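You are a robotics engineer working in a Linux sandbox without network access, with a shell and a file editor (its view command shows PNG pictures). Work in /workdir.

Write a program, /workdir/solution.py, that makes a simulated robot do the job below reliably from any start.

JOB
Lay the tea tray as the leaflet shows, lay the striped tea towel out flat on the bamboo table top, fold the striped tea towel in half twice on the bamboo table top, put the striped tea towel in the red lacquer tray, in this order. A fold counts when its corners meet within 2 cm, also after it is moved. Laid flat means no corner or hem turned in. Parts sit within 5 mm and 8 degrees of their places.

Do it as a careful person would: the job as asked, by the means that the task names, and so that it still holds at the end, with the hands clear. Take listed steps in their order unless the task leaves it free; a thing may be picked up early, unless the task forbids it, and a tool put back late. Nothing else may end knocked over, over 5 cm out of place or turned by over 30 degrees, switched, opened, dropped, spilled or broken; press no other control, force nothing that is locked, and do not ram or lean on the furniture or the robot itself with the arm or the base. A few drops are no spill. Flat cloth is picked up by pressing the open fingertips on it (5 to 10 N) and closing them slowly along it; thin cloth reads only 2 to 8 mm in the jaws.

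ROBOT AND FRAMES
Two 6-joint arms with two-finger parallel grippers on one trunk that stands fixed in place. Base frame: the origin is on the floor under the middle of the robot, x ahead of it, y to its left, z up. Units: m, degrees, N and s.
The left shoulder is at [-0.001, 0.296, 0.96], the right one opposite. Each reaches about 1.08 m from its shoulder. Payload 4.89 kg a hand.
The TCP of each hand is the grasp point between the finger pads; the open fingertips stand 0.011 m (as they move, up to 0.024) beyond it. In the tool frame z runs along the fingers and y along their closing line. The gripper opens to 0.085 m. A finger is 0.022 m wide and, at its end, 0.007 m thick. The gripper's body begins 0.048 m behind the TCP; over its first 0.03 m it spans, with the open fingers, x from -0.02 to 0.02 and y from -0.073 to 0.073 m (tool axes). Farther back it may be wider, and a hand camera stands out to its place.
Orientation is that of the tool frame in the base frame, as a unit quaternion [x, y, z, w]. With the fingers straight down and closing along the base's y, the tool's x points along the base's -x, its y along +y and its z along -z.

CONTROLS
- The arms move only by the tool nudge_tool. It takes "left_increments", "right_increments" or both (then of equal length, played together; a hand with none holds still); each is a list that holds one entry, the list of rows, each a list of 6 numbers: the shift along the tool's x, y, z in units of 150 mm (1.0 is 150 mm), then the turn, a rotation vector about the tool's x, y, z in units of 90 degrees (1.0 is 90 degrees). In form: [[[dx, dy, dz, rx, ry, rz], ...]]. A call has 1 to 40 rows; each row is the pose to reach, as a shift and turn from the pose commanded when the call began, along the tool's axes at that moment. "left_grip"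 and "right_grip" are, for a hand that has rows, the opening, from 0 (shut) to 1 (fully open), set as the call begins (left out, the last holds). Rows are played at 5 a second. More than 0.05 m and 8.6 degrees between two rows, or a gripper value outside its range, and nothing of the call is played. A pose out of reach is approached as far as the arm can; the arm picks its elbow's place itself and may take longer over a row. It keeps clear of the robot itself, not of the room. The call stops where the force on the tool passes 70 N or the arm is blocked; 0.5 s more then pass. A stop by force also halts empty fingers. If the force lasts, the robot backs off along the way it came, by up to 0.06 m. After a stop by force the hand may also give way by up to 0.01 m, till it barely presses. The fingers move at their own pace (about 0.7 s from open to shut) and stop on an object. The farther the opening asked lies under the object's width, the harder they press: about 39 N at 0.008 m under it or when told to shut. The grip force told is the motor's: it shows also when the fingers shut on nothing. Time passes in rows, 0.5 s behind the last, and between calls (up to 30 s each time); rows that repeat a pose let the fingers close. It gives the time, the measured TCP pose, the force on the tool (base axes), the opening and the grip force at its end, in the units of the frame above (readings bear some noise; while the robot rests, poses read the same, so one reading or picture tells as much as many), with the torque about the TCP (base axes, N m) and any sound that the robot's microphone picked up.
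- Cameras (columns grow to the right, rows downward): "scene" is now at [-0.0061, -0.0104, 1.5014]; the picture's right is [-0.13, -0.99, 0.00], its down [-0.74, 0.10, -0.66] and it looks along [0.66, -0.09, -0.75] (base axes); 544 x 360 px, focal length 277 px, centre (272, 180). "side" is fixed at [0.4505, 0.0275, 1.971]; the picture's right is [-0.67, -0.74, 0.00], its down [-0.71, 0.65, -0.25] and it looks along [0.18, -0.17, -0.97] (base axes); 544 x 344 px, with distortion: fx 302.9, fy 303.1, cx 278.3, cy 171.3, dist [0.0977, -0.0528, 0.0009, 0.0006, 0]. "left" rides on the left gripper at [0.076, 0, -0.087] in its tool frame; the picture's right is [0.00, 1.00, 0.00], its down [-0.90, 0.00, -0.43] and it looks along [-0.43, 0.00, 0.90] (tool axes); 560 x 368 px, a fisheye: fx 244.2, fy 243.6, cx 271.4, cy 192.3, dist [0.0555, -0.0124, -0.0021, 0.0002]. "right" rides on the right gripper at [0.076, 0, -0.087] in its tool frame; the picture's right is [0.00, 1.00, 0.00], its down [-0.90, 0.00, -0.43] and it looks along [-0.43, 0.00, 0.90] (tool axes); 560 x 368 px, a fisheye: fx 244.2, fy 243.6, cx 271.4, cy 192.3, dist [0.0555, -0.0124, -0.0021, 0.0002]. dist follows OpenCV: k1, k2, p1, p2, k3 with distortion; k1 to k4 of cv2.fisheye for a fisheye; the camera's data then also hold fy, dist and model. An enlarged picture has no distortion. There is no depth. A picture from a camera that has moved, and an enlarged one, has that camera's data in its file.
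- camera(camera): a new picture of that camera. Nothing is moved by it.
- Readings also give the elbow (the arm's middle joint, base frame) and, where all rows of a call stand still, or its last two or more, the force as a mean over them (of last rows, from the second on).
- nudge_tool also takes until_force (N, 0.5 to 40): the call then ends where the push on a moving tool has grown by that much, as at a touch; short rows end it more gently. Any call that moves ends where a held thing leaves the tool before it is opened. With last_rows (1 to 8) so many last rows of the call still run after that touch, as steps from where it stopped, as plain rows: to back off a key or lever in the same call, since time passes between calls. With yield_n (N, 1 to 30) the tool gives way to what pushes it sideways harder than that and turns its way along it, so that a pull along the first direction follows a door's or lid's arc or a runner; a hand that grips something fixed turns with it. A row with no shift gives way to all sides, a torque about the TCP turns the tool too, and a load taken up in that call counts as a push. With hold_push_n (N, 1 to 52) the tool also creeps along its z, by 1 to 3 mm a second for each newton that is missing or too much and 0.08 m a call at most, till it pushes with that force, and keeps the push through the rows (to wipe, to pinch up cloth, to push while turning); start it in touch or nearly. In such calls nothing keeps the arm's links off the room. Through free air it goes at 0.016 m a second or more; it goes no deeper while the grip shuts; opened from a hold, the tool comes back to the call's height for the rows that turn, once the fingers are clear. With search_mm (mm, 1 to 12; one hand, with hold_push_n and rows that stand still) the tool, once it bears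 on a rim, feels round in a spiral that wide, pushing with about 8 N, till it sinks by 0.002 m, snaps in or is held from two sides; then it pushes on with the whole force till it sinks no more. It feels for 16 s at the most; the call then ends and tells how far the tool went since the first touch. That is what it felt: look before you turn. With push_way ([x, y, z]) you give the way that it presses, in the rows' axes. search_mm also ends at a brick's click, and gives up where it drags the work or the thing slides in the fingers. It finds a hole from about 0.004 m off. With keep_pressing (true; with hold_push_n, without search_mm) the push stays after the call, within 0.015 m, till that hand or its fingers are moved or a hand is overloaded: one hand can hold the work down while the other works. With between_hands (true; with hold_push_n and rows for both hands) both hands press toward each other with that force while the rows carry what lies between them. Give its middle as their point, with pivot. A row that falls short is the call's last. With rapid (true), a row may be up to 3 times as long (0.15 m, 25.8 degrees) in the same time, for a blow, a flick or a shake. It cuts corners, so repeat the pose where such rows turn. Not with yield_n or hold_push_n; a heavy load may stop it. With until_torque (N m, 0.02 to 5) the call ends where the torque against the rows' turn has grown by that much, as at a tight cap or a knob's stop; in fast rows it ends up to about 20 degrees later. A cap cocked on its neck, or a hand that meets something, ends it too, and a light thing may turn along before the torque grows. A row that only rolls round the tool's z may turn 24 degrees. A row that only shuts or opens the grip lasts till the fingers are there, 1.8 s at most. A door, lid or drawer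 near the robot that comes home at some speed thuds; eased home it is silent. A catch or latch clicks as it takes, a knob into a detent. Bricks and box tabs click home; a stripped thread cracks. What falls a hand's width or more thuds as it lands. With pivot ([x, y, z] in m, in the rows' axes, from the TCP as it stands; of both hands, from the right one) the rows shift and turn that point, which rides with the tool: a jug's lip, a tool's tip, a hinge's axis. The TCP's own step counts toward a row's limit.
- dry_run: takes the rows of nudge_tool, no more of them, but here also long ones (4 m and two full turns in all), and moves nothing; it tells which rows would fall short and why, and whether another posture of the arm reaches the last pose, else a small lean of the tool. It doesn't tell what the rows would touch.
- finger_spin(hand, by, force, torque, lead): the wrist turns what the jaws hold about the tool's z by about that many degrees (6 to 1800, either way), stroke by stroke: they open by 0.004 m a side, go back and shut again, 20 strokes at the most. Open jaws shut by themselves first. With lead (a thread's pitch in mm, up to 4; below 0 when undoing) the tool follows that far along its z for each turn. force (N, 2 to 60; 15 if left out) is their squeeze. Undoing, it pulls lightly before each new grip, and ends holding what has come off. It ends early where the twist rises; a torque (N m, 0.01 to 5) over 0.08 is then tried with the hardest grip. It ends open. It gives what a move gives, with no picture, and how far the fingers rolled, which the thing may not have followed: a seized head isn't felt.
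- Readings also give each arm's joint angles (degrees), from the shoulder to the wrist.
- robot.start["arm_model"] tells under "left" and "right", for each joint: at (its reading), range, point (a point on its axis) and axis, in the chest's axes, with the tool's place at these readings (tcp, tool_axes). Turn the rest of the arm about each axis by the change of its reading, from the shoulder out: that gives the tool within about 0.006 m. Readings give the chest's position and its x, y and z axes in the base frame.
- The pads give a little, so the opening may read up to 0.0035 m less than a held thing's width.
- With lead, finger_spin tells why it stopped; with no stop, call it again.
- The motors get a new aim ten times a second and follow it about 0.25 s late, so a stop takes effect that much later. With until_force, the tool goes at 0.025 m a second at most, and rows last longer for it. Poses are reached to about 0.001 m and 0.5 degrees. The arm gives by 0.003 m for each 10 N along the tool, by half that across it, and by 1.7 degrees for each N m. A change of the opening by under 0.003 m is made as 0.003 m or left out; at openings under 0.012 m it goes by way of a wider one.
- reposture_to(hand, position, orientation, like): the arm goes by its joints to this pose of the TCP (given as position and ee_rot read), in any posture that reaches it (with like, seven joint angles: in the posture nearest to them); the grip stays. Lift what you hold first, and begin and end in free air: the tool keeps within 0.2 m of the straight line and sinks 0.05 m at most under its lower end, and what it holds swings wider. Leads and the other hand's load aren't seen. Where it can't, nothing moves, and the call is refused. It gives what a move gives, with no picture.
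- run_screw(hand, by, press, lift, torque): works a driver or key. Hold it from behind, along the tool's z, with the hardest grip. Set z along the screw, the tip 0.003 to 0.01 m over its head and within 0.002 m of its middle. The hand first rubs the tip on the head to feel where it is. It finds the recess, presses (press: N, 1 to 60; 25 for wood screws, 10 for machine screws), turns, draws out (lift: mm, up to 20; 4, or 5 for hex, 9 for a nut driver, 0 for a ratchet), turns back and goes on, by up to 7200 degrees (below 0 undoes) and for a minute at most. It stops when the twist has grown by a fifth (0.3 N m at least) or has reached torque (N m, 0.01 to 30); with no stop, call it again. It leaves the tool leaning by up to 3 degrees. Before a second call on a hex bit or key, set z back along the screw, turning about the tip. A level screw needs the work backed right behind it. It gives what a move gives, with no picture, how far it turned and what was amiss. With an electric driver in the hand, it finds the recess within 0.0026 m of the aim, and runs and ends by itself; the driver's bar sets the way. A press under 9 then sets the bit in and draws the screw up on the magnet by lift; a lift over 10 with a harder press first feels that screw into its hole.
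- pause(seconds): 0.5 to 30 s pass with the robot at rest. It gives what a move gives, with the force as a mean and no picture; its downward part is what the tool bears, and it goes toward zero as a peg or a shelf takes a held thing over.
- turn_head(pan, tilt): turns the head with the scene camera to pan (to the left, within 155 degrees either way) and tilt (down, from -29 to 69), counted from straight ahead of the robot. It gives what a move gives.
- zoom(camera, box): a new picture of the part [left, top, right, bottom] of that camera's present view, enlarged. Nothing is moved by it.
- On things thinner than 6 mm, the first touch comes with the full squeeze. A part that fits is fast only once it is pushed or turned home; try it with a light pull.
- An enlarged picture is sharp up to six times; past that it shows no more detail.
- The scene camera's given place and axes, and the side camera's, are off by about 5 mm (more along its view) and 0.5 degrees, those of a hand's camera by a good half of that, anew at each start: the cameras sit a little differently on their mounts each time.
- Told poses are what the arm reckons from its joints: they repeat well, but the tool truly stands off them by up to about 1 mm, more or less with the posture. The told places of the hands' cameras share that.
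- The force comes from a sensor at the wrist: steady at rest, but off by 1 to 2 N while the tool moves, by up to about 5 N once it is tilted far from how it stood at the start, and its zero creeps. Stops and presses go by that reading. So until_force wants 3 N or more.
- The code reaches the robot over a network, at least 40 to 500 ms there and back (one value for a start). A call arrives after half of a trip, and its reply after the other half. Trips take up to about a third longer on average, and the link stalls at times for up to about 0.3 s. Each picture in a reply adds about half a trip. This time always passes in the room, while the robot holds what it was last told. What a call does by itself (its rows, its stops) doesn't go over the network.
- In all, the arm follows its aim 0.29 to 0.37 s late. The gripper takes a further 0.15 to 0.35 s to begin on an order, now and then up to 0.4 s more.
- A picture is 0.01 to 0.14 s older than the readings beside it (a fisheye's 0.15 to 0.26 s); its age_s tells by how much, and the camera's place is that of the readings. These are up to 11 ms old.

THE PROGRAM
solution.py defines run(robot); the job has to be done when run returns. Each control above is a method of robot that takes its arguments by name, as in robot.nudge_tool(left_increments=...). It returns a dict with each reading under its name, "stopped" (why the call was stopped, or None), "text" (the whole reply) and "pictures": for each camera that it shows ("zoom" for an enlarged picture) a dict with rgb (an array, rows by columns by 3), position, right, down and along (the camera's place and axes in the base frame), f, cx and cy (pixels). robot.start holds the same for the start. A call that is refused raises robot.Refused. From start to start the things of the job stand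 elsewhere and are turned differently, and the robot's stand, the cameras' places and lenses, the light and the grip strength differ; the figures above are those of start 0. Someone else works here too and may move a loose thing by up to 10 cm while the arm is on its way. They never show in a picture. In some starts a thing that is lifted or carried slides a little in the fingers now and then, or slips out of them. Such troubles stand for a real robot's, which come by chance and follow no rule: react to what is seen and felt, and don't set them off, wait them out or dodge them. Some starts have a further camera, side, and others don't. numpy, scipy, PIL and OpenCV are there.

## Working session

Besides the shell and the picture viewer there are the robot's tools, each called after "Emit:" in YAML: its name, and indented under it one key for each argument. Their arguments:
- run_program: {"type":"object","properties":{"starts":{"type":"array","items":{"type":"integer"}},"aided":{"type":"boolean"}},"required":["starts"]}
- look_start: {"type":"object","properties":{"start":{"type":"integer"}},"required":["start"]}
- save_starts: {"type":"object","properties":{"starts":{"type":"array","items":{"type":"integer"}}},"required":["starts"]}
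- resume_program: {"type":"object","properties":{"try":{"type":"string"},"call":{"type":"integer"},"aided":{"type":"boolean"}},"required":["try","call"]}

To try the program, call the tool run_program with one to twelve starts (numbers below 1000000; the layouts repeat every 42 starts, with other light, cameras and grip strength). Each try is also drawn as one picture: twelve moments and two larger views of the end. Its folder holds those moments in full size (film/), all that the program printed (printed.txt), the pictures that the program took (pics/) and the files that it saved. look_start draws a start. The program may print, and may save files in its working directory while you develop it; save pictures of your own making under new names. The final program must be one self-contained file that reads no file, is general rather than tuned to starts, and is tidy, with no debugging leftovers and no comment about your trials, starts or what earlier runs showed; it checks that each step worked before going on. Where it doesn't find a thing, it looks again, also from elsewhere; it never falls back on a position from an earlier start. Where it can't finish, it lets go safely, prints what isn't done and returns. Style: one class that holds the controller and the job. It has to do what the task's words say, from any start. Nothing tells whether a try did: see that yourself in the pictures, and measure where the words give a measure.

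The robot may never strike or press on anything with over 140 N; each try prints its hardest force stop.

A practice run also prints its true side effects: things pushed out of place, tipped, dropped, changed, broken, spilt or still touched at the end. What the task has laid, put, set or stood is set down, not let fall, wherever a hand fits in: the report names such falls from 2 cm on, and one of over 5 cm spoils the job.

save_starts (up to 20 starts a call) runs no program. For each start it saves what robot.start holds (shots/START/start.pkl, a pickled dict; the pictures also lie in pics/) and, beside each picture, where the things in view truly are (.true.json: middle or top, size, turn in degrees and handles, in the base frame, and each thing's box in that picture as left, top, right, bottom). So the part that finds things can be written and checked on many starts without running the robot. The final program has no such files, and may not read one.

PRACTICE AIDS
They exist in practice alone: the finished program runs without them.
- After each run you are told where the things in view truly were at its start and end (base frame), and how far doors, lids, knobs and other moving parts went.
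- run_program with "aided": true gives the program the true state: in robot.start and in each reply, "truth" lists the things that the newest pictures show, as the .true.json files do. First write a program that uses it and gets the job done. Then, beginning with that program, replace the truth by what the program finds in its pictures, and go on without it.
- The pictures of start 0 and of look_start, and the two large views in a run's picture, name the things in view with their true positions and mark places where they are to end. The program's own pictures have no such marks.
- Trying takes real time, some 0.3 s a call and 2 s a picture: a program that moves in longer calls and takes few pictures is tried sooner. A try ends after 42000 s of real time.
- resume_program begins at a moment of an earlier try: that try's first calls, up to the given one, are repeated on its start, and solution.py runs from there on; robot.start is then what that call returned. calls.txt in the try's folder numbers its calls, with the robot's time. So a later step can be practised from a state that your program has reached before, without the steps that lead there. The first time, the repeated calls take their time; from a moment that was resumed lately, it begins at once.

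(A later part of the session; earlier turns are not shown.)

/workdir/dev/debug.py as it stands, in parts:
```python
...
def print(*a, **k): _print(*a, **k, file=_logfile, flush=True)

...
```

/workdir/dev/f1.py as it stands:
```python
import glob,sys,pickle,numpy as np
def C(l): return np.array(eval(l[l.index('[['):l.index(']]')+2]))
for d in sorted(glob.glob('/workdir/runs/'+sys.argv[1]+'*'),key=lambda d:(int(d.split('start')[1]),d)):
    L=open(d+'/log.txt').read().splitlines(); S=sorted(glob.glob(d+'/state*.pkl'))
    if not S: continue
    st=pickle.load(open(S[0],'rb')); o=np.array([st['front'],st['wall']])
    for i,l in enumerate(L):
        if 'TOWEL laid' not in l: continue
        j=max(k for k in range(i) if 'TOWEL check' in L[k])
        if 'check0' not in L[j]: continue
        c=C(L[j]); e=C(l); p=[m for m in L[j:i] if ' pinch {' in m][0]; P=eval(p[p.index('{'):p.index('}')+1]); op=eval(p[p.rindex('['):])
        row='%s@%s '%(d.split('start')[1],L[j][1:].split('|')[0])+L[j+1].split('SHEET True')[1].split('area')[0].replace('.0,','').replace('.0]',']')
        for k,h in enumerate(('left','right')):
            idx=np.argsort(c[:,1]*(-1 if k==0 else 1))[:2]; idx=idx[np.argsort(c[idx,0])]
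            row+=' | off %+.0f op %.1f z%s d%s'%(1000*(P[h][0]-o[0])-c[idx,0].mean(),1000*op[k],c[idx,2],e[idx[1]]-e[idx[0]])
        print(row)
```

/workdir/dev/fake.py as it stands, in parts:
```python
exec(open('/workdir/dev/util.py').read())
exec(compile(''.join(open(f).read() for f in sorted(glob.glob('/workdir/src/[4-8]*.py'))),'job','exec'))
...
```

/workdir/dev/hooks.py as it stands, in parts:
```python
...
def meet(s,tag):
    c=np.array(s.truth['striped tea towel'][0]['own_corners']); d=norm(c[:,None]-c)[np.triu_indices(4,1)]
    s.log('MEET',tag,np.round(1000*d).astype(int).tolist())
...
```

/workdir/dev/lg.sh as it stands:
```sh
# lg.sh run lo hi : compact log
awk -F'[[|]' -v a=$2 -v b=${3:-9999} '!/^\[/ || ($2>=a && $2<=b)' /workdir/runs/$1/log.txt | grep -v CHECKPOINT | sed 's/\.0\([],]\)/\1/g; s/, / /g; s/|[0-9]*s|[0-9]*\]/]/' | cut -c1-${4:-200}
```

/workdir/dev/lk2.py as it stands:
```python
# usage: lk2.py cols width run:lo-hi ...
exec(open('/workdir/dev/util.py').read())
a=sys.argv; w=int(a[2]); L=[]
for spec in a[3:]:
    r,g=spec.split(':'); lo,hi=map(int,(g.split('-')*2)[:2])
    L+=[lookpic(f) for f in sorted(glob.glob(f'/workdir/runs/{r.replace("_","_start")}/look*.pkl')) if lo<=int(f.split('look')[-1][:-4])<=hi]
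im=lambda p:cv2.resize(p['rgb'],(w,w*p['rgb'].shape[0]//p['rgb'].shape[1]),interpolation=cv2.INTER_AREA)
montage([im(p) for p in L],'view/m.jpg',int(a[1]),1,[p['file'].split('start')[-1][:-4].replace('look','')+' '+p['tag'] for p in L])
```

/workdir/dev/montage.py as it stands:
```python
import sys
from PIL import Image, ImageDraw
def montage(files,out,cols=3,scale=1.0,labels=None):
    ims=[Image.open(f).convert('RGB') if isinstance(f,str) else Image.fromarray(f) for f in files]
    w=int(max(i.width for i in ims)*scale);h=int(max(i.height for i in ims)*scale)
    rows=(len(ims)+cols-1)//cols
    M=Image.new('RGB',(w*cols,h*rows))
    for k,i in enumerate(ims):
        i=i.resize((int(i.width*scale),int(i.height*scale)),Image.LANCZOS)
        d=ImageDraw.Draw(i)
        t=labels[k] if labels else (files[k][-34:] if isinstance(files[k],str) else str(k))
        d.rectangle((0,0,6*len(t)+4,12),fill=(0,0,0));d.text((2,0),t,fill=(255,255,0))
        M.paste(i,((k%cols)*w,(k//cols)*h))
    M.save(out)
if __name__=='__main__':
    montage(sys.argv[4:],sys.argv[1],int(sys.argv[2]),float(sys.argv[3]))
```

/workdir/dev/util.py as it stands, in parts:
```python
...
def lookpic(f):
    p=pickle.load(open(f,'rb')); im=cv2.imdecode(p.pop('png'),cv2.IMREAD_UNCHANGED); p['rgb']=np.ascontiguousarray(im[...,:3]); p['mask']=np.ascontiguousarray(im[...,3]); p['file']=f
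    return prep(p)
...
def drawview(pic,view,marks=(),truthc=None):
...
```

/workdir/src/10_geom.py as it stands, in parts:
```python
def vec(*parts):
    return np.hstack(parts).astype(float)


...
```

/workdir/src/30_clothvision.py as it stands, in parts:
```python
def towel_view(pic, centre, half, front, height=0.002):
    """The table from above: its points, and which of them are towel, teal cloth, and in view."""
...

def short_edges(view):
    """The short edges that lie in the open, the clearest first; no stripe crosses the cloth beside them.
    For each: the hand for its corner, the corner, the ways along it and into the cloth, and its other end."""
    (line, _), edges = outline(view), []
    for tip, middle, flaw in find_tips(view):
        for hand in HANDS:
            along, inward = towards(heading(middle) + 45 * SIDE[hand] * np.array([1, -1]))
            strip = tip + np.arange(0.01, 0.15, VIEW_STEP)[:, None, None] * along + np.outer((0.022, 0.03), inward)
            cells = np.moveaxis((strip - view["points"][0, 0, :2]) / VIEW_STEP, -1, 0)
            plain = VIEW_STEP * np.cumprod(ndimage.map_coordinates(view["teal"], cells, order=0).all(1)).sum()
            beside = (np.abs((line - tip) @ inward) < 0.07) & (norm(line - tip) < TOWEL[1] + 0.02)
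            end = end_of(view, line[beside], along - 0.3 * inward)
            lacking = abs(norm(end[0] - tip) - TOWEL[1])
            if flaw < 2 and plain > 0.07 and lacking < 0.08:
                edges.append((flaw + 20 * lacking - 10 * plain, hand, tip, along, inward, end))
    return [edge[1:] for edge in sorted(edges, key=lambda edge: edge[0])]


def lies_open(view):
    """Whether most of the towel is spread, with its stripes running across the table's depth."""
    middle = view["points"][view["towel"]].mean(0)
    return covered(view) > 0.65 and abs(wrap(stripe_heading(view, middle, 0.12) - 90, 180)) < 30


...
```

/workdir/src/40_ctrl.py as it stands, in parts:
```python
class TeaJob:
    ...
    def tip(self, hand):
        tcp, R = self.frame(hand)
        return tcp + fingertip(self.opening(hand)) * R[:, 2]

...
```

```bash
cd /workdir; for a in 29:207:250 2:237:280 24:392:435 21:277:290; do IFS=: read s a b <<<$a; echo == $s; sh dev/lg.sh 033_start$s $a $b 150 | grep -E "^\[.*(TOWEL|SHEET|tips|pinch|JUT)" | grep -v "carry"; done; python3 dev/lk2.py 5 360 033_29:232-246 033_2:262-276 033_24:417-431 033_21:277-286 033_24:392-399
```

```text
== 29
[207] TOWEL check1 [[288 591 1] [279 586 12] [-14 600 0] [-9 601 -1]] 0.51 0.752 [0.0848 0.0853]
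[207] SHEET True ([296 178 303 176] 0.0167 [5 2 2 4]) area 1.011
[207] JUT {'left': -0.0177 'right': -0.0194}
[214] TOWEL faces [[286 591 1] [276 586 13] [-11 596 22] [-6 594 18]] 0.51 0.762 [0.0027 0.0027]
[214]    tips [[-11 582 6] [-13 443 5]] [[0.3 -7 1.5] [0.6 8 1.7]]
[221] TOWEL check2 [[284 602 1] [275 598 12] [284 599 10] [278 596 13]] 0.25 0.766 [0.0205 0.0853]
[221] SHEET True ([148 181 146 181] 0.0036 [5 2 5 1]) area 1.023
[232] TOWEL check2 [[335 470 1] [332 479 12] [330 470 11] [330 476 13]] 0.26 0.766 [0.0853 0.0853]
[232] SHEET True ([177 150 183 149] 0.004 [3 2 1 3]) area 1.037
[237] pinch {'left': [0.6634 -0.0127 0.7681 -13.8419 -1.9139 -7.7677]}  [0.002]
[238] TOWEL pinched [[335 471 1] [333 479 11] [330 470 10] [342 495 7]] 0.26 0.775 [0.002 0.0853]
[238]    tips [[280 627 2] [51 190 259]] [[-0.9 1 3.5] [0.6 1.1 0.7]]
[241] TOWEL laid [[368 714 5] [366 721 15] [364 715 15] [374 749 11]] 0.27 0.782 [0.002 0.0853]
[241]    tips [[296 873 17] [51 190 259]] [[-1 -0.7 0.7] [0.2 0.9 0.4]]
[246] TOWEL check2 [[368 714 5] [366 722 15] [364 715 15] [374 749 11]] 0.27 0.779 [0.022 0.0853]
[246] SHEET False ([180 166 175 153] 0.0045 [2 6 6 5]) area 1.081
== 2
[237] TOWEL check1 [[279 581 1] [269 576 21] [-19 582 -4] [-17 586 -6]] 0.5 0.761 [0.0848 0.0848]
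[237] SHEET True ([294 177 294 176] 0.0171 [5 1 2 6]) area 0.991
[237] JUT {'left': -0.0214 'right': -0.0214}
[244] TOWEL faces [[276 582 1] [266 578 21] [-19 581 20] [-15 582 19]] 0.51 0.761 [0.0027 0.0024]
[244]    tips [[-11 571 5] [-13 433 6]] [[2.2 -10.1 3.9] [-0.1 8.5 1.5]]
[251] TOWEL check2 [[270 596 1] [265 595 10] [279 592 5] [277 590 8]] 0.26 0.759 [0.0196 0.0853]
[251] SHEET True ([149 179 148 182] 0.0038 [3 4 5 1]) area 1.027
[262] TOWEL check2 [[213 468 1] [213 474 12] [204 460 5] [203 464 8]] 0.26 0.759 [0.0853 0.0853]
[262] SHEET True ([179 151 182 148] 0.0038 [4 6 1 3]) area 1.036
[267] pinch {'left': [0.617 0.0407 0.7681 -22.7563 -3.0945 -7.3773]}  [0.0032]
[268] TOWEL pinched [[219 478 1] [219 485 13] [210 471 6] [209 475 10]] 0.25 0.766 [0.0032 0.0853]
[268]    tips [[181 626 4] [49 191 260]] [[1.3 -0.3 3.8] [0.3 -0.1 -0.8]]
[271] TOWEL laid [[284 721 5] [284 725 15] [277 715 13] [277 721 15]] 0.25 0.768 [0.0032 0.0853]
[271]    tips [[223 865 17] [49 191 260]] [[2.2 -2.2 2.6] [-0.4 -0.6 -0.7]]
[276] TOWEL check2 [[284 723 5] [284 728 15] [277 718 12] [277 723 15]] 0.26 0.765 [0.0224 0.0853]
[276] SHEET True ([179 154 176 147] 0.0034 [2 5 2 3]) area 1.027
== 24
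[392] TOWEL check1 [[277 583 2] [275 585 1] [-18 591 -5] [-14 588 11]] 0.5 0.751 [0.0851 0.0851]
[392] SHEET True ([293 174 296 179] 0.0177 [2 2 3 11]) area 0.989
[392] JUT {'left': -0.0205 'right': -0.0234}
[399] TOWEL faces [[275 583 2] [274 586 1] [-17 583 19] [-14 585 23]] 0.51 0.763 [0.0032 0.0023]
[399]    tips [[-12 572 6] [-13 437 5]] [[1.8 -10.8 1.4] [0.8 10.7 -0.7]]
[406] TOWEL check2 [[276 600 2] [273 602 1] [277 591 16] [273 595 4]] 0.26 0.758 [0.0196 0.0851]
[406] SHEET True ([147 177 146 183] 0.0026 [3 2 3 2]) area 1.016
[417] TOWEL check2 [[242 460 2] [244 462 1] [232 460 17] [237 464 4]] 0.26 0.759 [0.0851 0.0851]
[417] SHEET True ([178 150 182 148] 0.0031 [2 4 1 3]) area 1.030
[422] pinch {'left': [0.5483 0.0189 0.7681 -5.4061 -0.7537 -7.9644]}  [0.0049]
[423] TOWEL pinched [[240 467 2] [242 469 1] [230 468 17] [235 471 4]] 0.24 0.776 [0.0049 0.0851]
[423]    tips [[164 604 1] [51 190 259]] [[0.5 -1.4 4.1] [0.1 0.4 -0.7]]
[426] TOWEL laid [[233 722 6] [234 723 5] [226 723 19] [229 721 8]] 0.25 0.77 [0.0043 0.0851]
[426]    tips [[140 850 18] [51 190 259]] [[2 -1.7 -1.2] [0.1 0.6 -0.4]]
[431] TOWEL check2 [[233 723 6] [234 725 5] [227 725 20] [229 722 8]] 0.26 0.761 [0.0223 0.0851]
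[431] SHEET True ([175 153 178 149] 0.002 [3 2 1 2]) area 1.024
== 21
[277] TOWEL check1 [[282 569 1] [277 567 3] [-19 573 -2] [-14 575 0]] 0.5 0.756 [0.0853 0.0849]
[277] SHEET True ([287 176 300 175] 0.017 [6 5 2 7]) area 0.982
[277] JUT {'left': -0.0193 'right': -0.0201}
[284] TOWEL faces [[282 568 1] [277 567 3] [-17 576 26] [-12 575 22]] 0.5 0.766 [0.0025 0]
[284]    tips [[-11 561 6] [-14 420 5]] [[-0.3 -2.3 4.8] [0.9 -0.9 1.8]]
```

View /workdir/view/m.jpg

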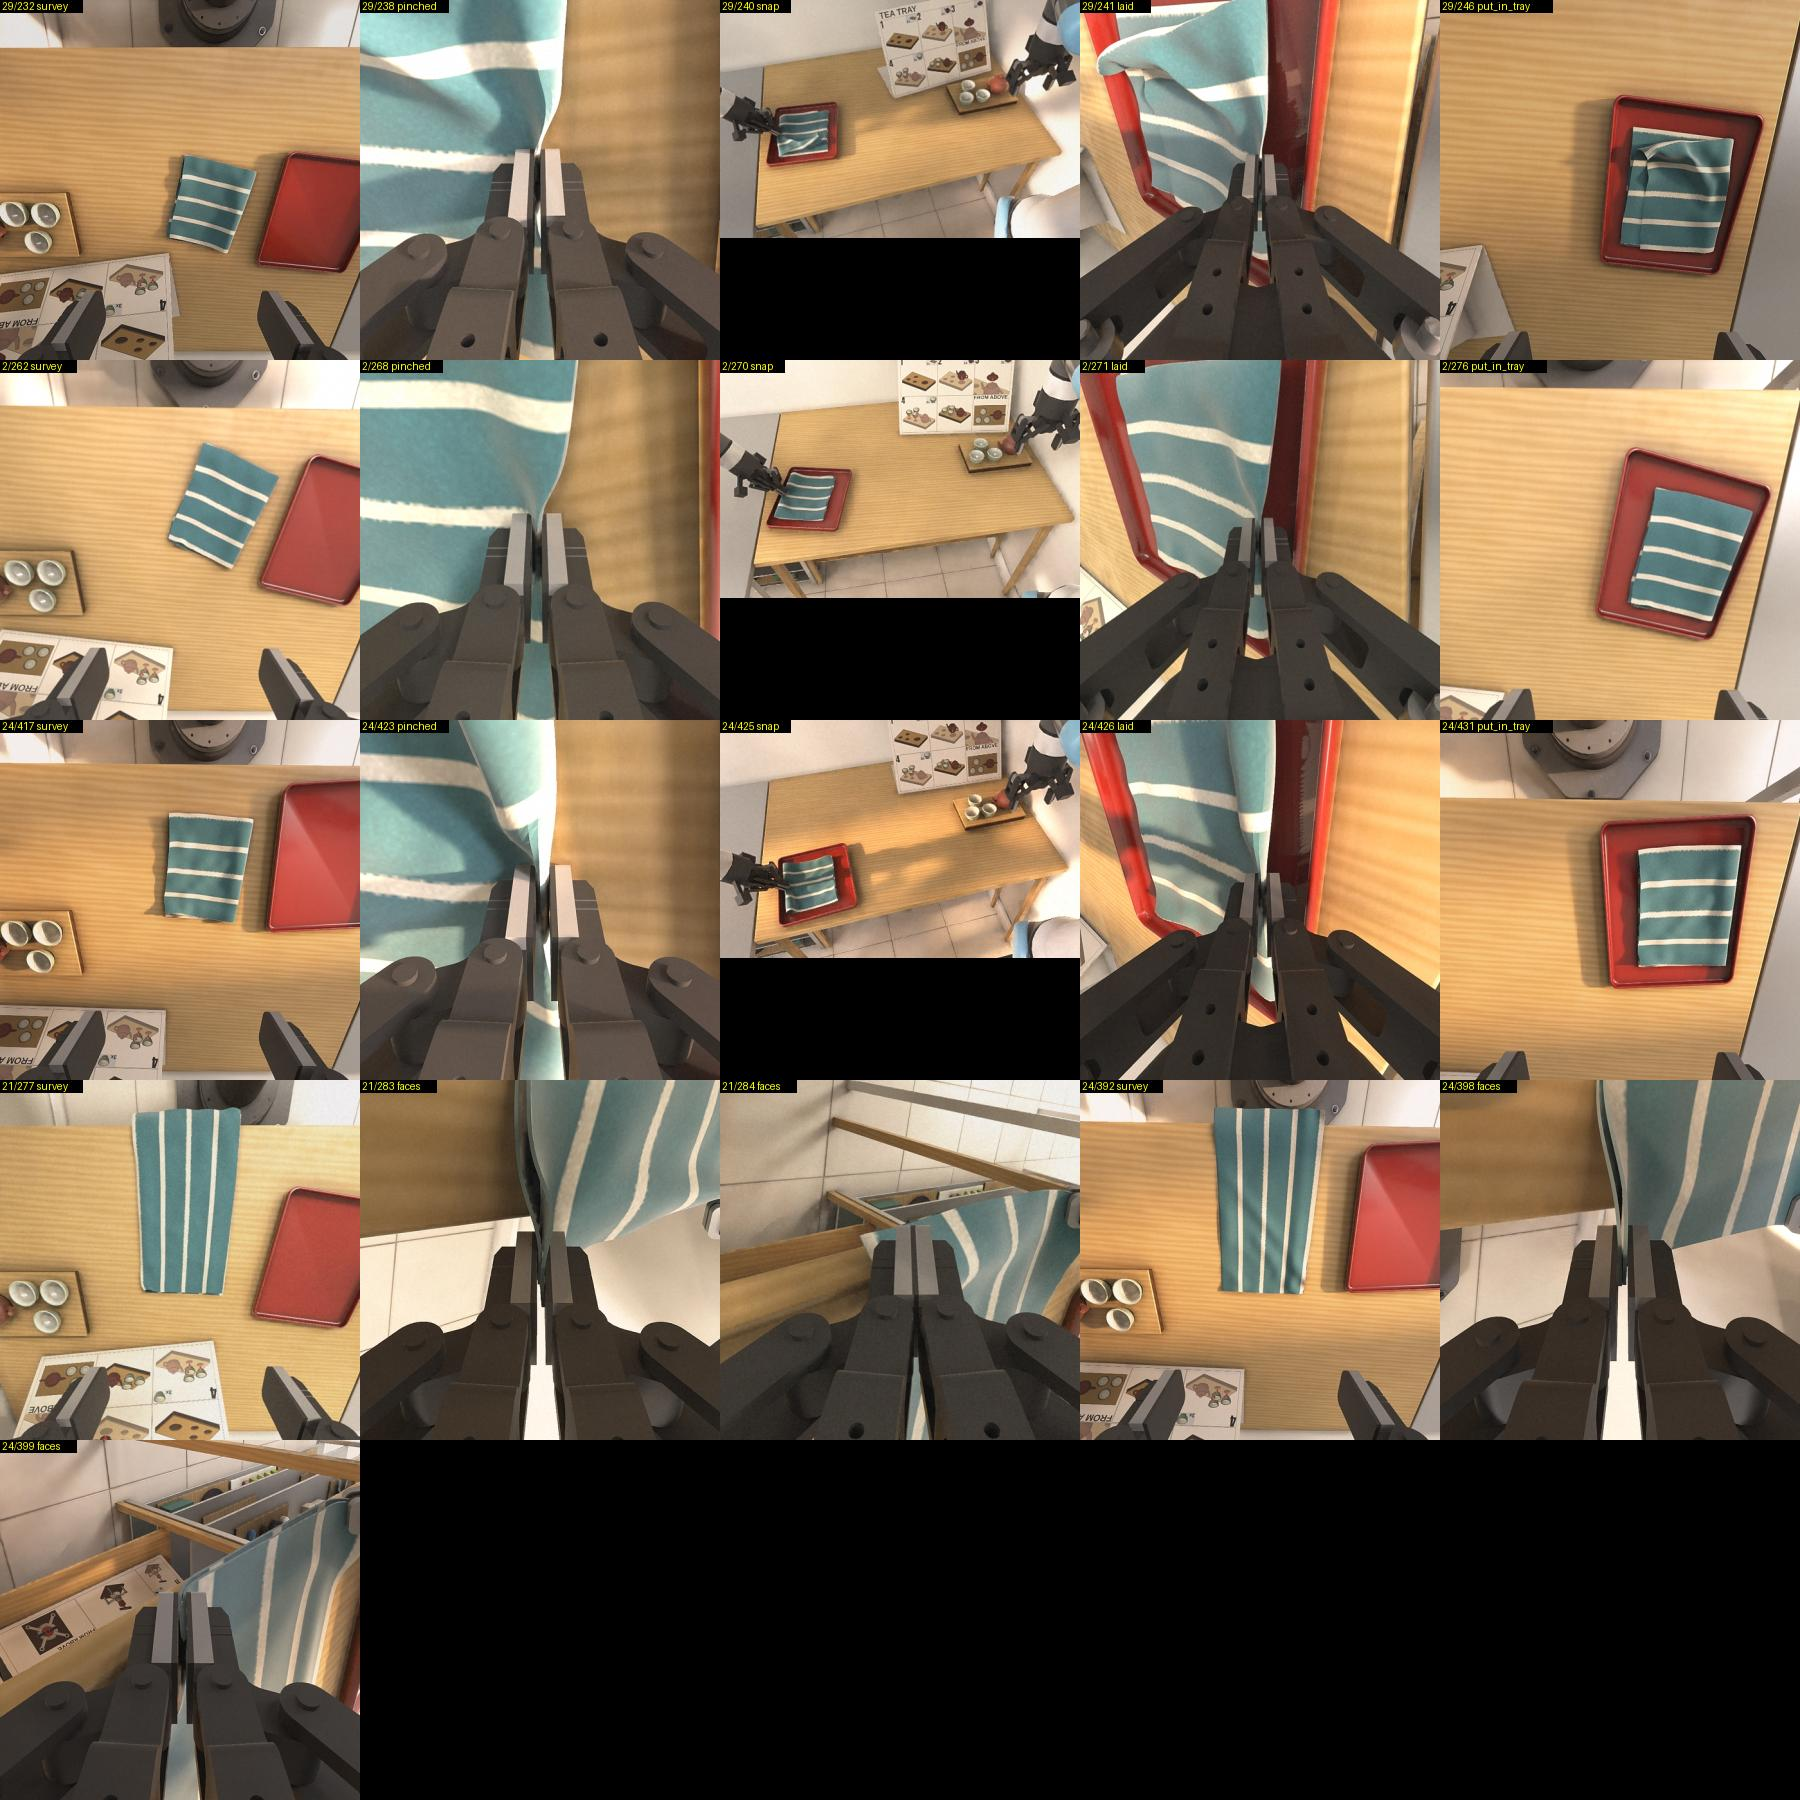

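```bash
cd /workdir
python3 - <<'E'
exec(open('/workdir/dev/util.py').read())
L=[]
for r,lo,hi in (('14',200,275),('10',310,370),('11',225,285)):
    P=[lookpic(f) for f in sorted(glob.glob(f'/workdir/runs/033_start{r}/look*.pkl')) if lo<=int(f.split('look')[-1][:-4])<=hi]
    Q=[]
    for i,p in enumerate(P):
        if p['tag']=='survey': Q+=[p]+P[i+2:i+3]
    L+=Q[:8]
im=lambda p:cv2.resize(p['rgb'][:int(.8*p['rgb'].shape[0]),int(.1*p['rgb'].shape[1]):int(.9*p['rgb'].shape[1])] if p['tag']=='survey' else p['rgb'],(240,240),interpolation=cv2.INTER_AREA)
montage([im(p) for p in L],'view/m.jpg',8,1,[p['file'].split('start')[-1][:-4].replace('look','') for p in L])
E
```

```text
(no output)
```

View /workdir/view/m.jpg

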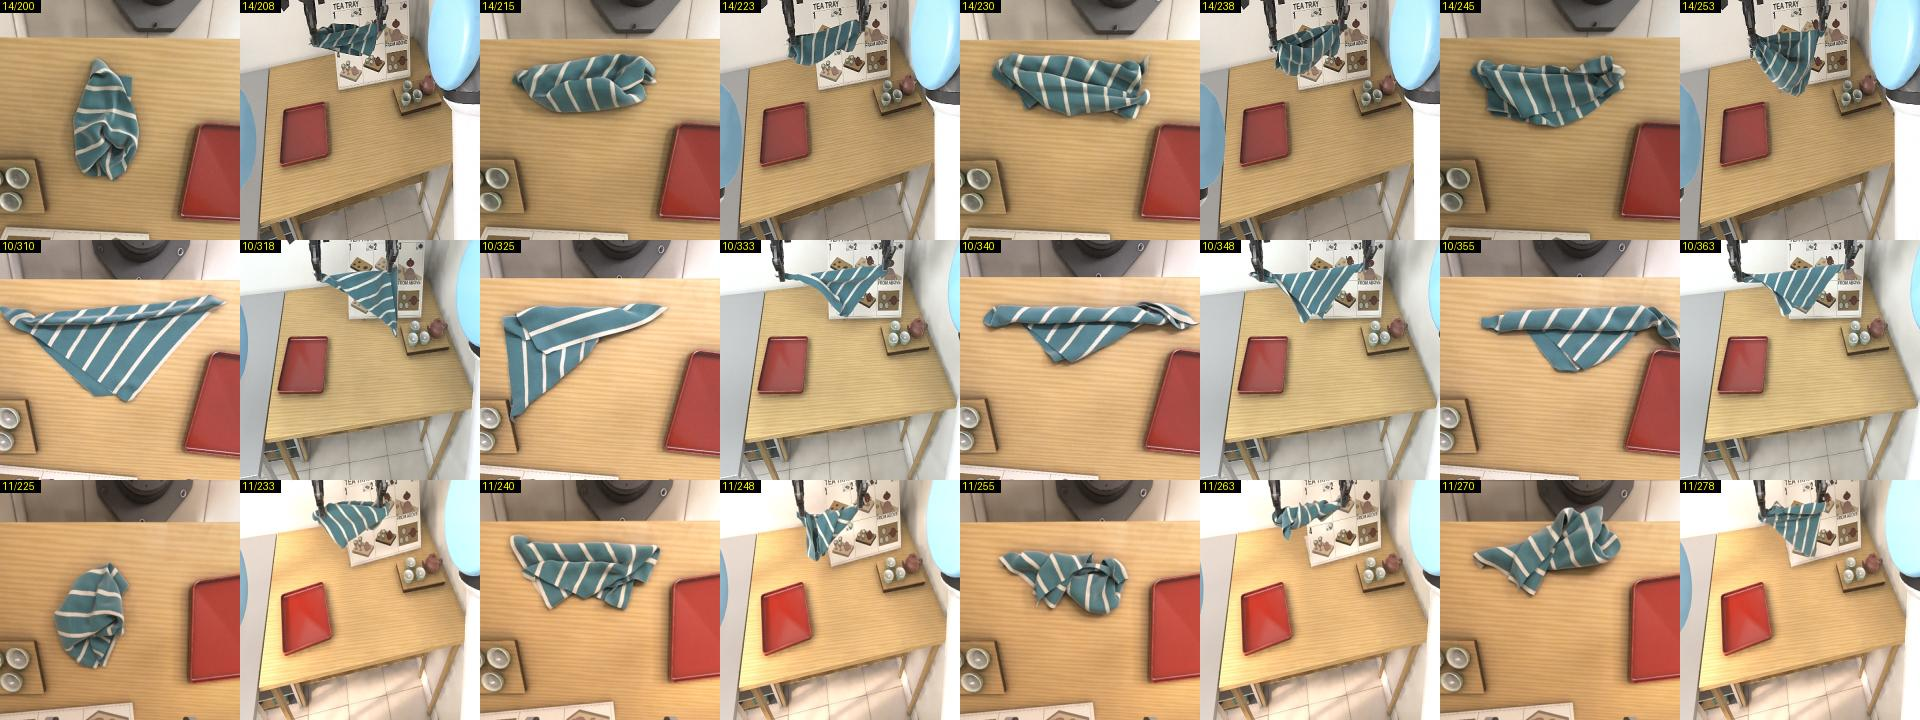

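```bash
cd /workdir; cat > dev/t37.py <<'E'
exec(open('/workdir/dev/util.py').read())
import inspect
src=open('/workdir/src/30_clothvision.py').read(); i=src.index('def short_edges'); j=src.index('def lies_open')
exec(src[i:j].replace('            if flaw <','            if tip[0]>F+.13: print("    ",hand,(tip-(F,W)).round(2),"flaw %.1f plain %.3f lack %.3f"%(flaw,plain,lacking))\n            if flaw <'))
ims=[];names=[]
for spec in sys.argv[1:]:
    r,n=spec.split(':'); d='/workdir/runs/'+r.replace('_','_start'); p=lookpic(f'{d}/look{n}.pkl'); s=pickle.load(open(sorted(glob.glob(d+'/state*.pkl'))[0],'rb')); F,W=s['front'],s['wall']
    v=towel_view(p,vec(F+.17,s['lane']+.03),(.2,.29),F); print(spec); e=short_edges(v)
    ims.append(drawview(p,v,list(np.linspace(e[0][1],e[0][4][0],12)) if e else [],p['truth']['striped tea towel'][0]['own_corners'])); names.append(spec)
montage(ims,'view/m.jpg',4,1.1,names)
E
python3 dev/t37.py 033_10:310 033_15:292 033_31:312 033_24:241 033_24:256 025_7:146 025_7:161 025_7:176 025_7:191 025_1:116 025_1:131 025_0:132
```

```text
033_10:310
     left [0.23 0.52] flaw 1.5 plain 0.026 lack 0.019
     right [0.23 0.52] flaw 1.5 plain 0.052 lack 0.025
033_15:292
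     left [0.23 0.44] flaw 2.2 plain 0.005 lack 0.061
     right [0.23 0.44] flaw 2.2 plain 0.015 lack 0.019
     left [0.25 0.53] flaw 0.6 plain 0.033 lack 0.020
     right [0.25 0.53] flaw 0.6 plain 0.116 lack 0.001
033_31:312
     left [0.18 0.4 ] flaw 2.5 plain 0.018 lack 0.128
     right [0.18 0.4 ] flaw 2.5 plain 0.000 lack 0.019
     left [0.24 0.55] flaw 1.7 plain 0.017 lack 0.019
     right [0.24 0.55] flaw 1.7 plain 0.000 lack 0.040
033_24:241
     left [0.23 0.51] flaw 0.7 plain 0.029 lack 0.005
     right [0.23 0.51] flaw 0.7 plain 0.108 lack 0.021
033_24:256
     left [0.31 0.61] flaw 1.9 plain 0.054 lack 0.020
     right [0.31 0.61] flaw 1.9 plain 0.000 lack 0.195
     left [0.3  0.65] flaw 0.5 plain 0.030 lack 0.176
     right [0.3  0.65] flaw 0.5 plain 0.141 lack 0.041
025_7:146
     left [0.25 0.48] flaw 1.3 plain 0.069 lack 0.012
     right [0.25 0.48] flaw 1.3 plain 0.026 lack 0.020
     left [0.22 0.57] flaw 3.0 plain 0.022 lack 0.017
     right [0.22 0.57] flaw 3.0 plain 0.000 lack 0.077
025_7:161
     left [0.25 0.46] flaw 1.2 plain 0.063 lack 0.011
     right [0.25 0.46] flaw 1.2 plain 0.024 lack 0.020
     left [0.23 0.53] flaw 2.1 plain 0.021 lack 0.019
     right [0.23 0.53] flaw 2.1 plain 0.021 lack 0.018
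025_7:176
     left [0.24 0.45] flaw 1.4 plain 0.027 lack 0.017
     right [0.24 0.45] flaw 1.4 plain 0.022 lack 0.020
     left [0.24 0.53] flaw 2.0 plain 0.099 lack 0.019
     right [0.24 0.53] flaw 2.0 plain 0.027 lack 0.020
025_7:191
     left [0.25 0.47] flaw 1.3 plain 0.059 lack 0.009
     right [0.25 0.47] flaw 1.3 plain 0.024 lack 0.019
     left [0.22 0.56] flaw 2.6 plain 0.015 lack 0.019
     right [0.22 0.56] flaw 2.6 plain 0.007 lack 0.076
025_1:116
     left [0.25 0.48] flaw 1.2 plain 0.036 lack 0.009
     right [0.25 0.48] flaw 1.2 plain 0.024 lack 0.021
025_1:131
     left [0.23 0.54] flaw 1.2 plain 0.002 lack 0.010
     right [0.23 0.54] flaw 1.2 plain 0.000 lack 0.050
025_0:132
     left [0.24 0.5 ] flaw 0.3 plain 0.032 lack 0.002
     right [0.24 0.5 ] flaw 0.3 plain 0.141 lack 0.034
```

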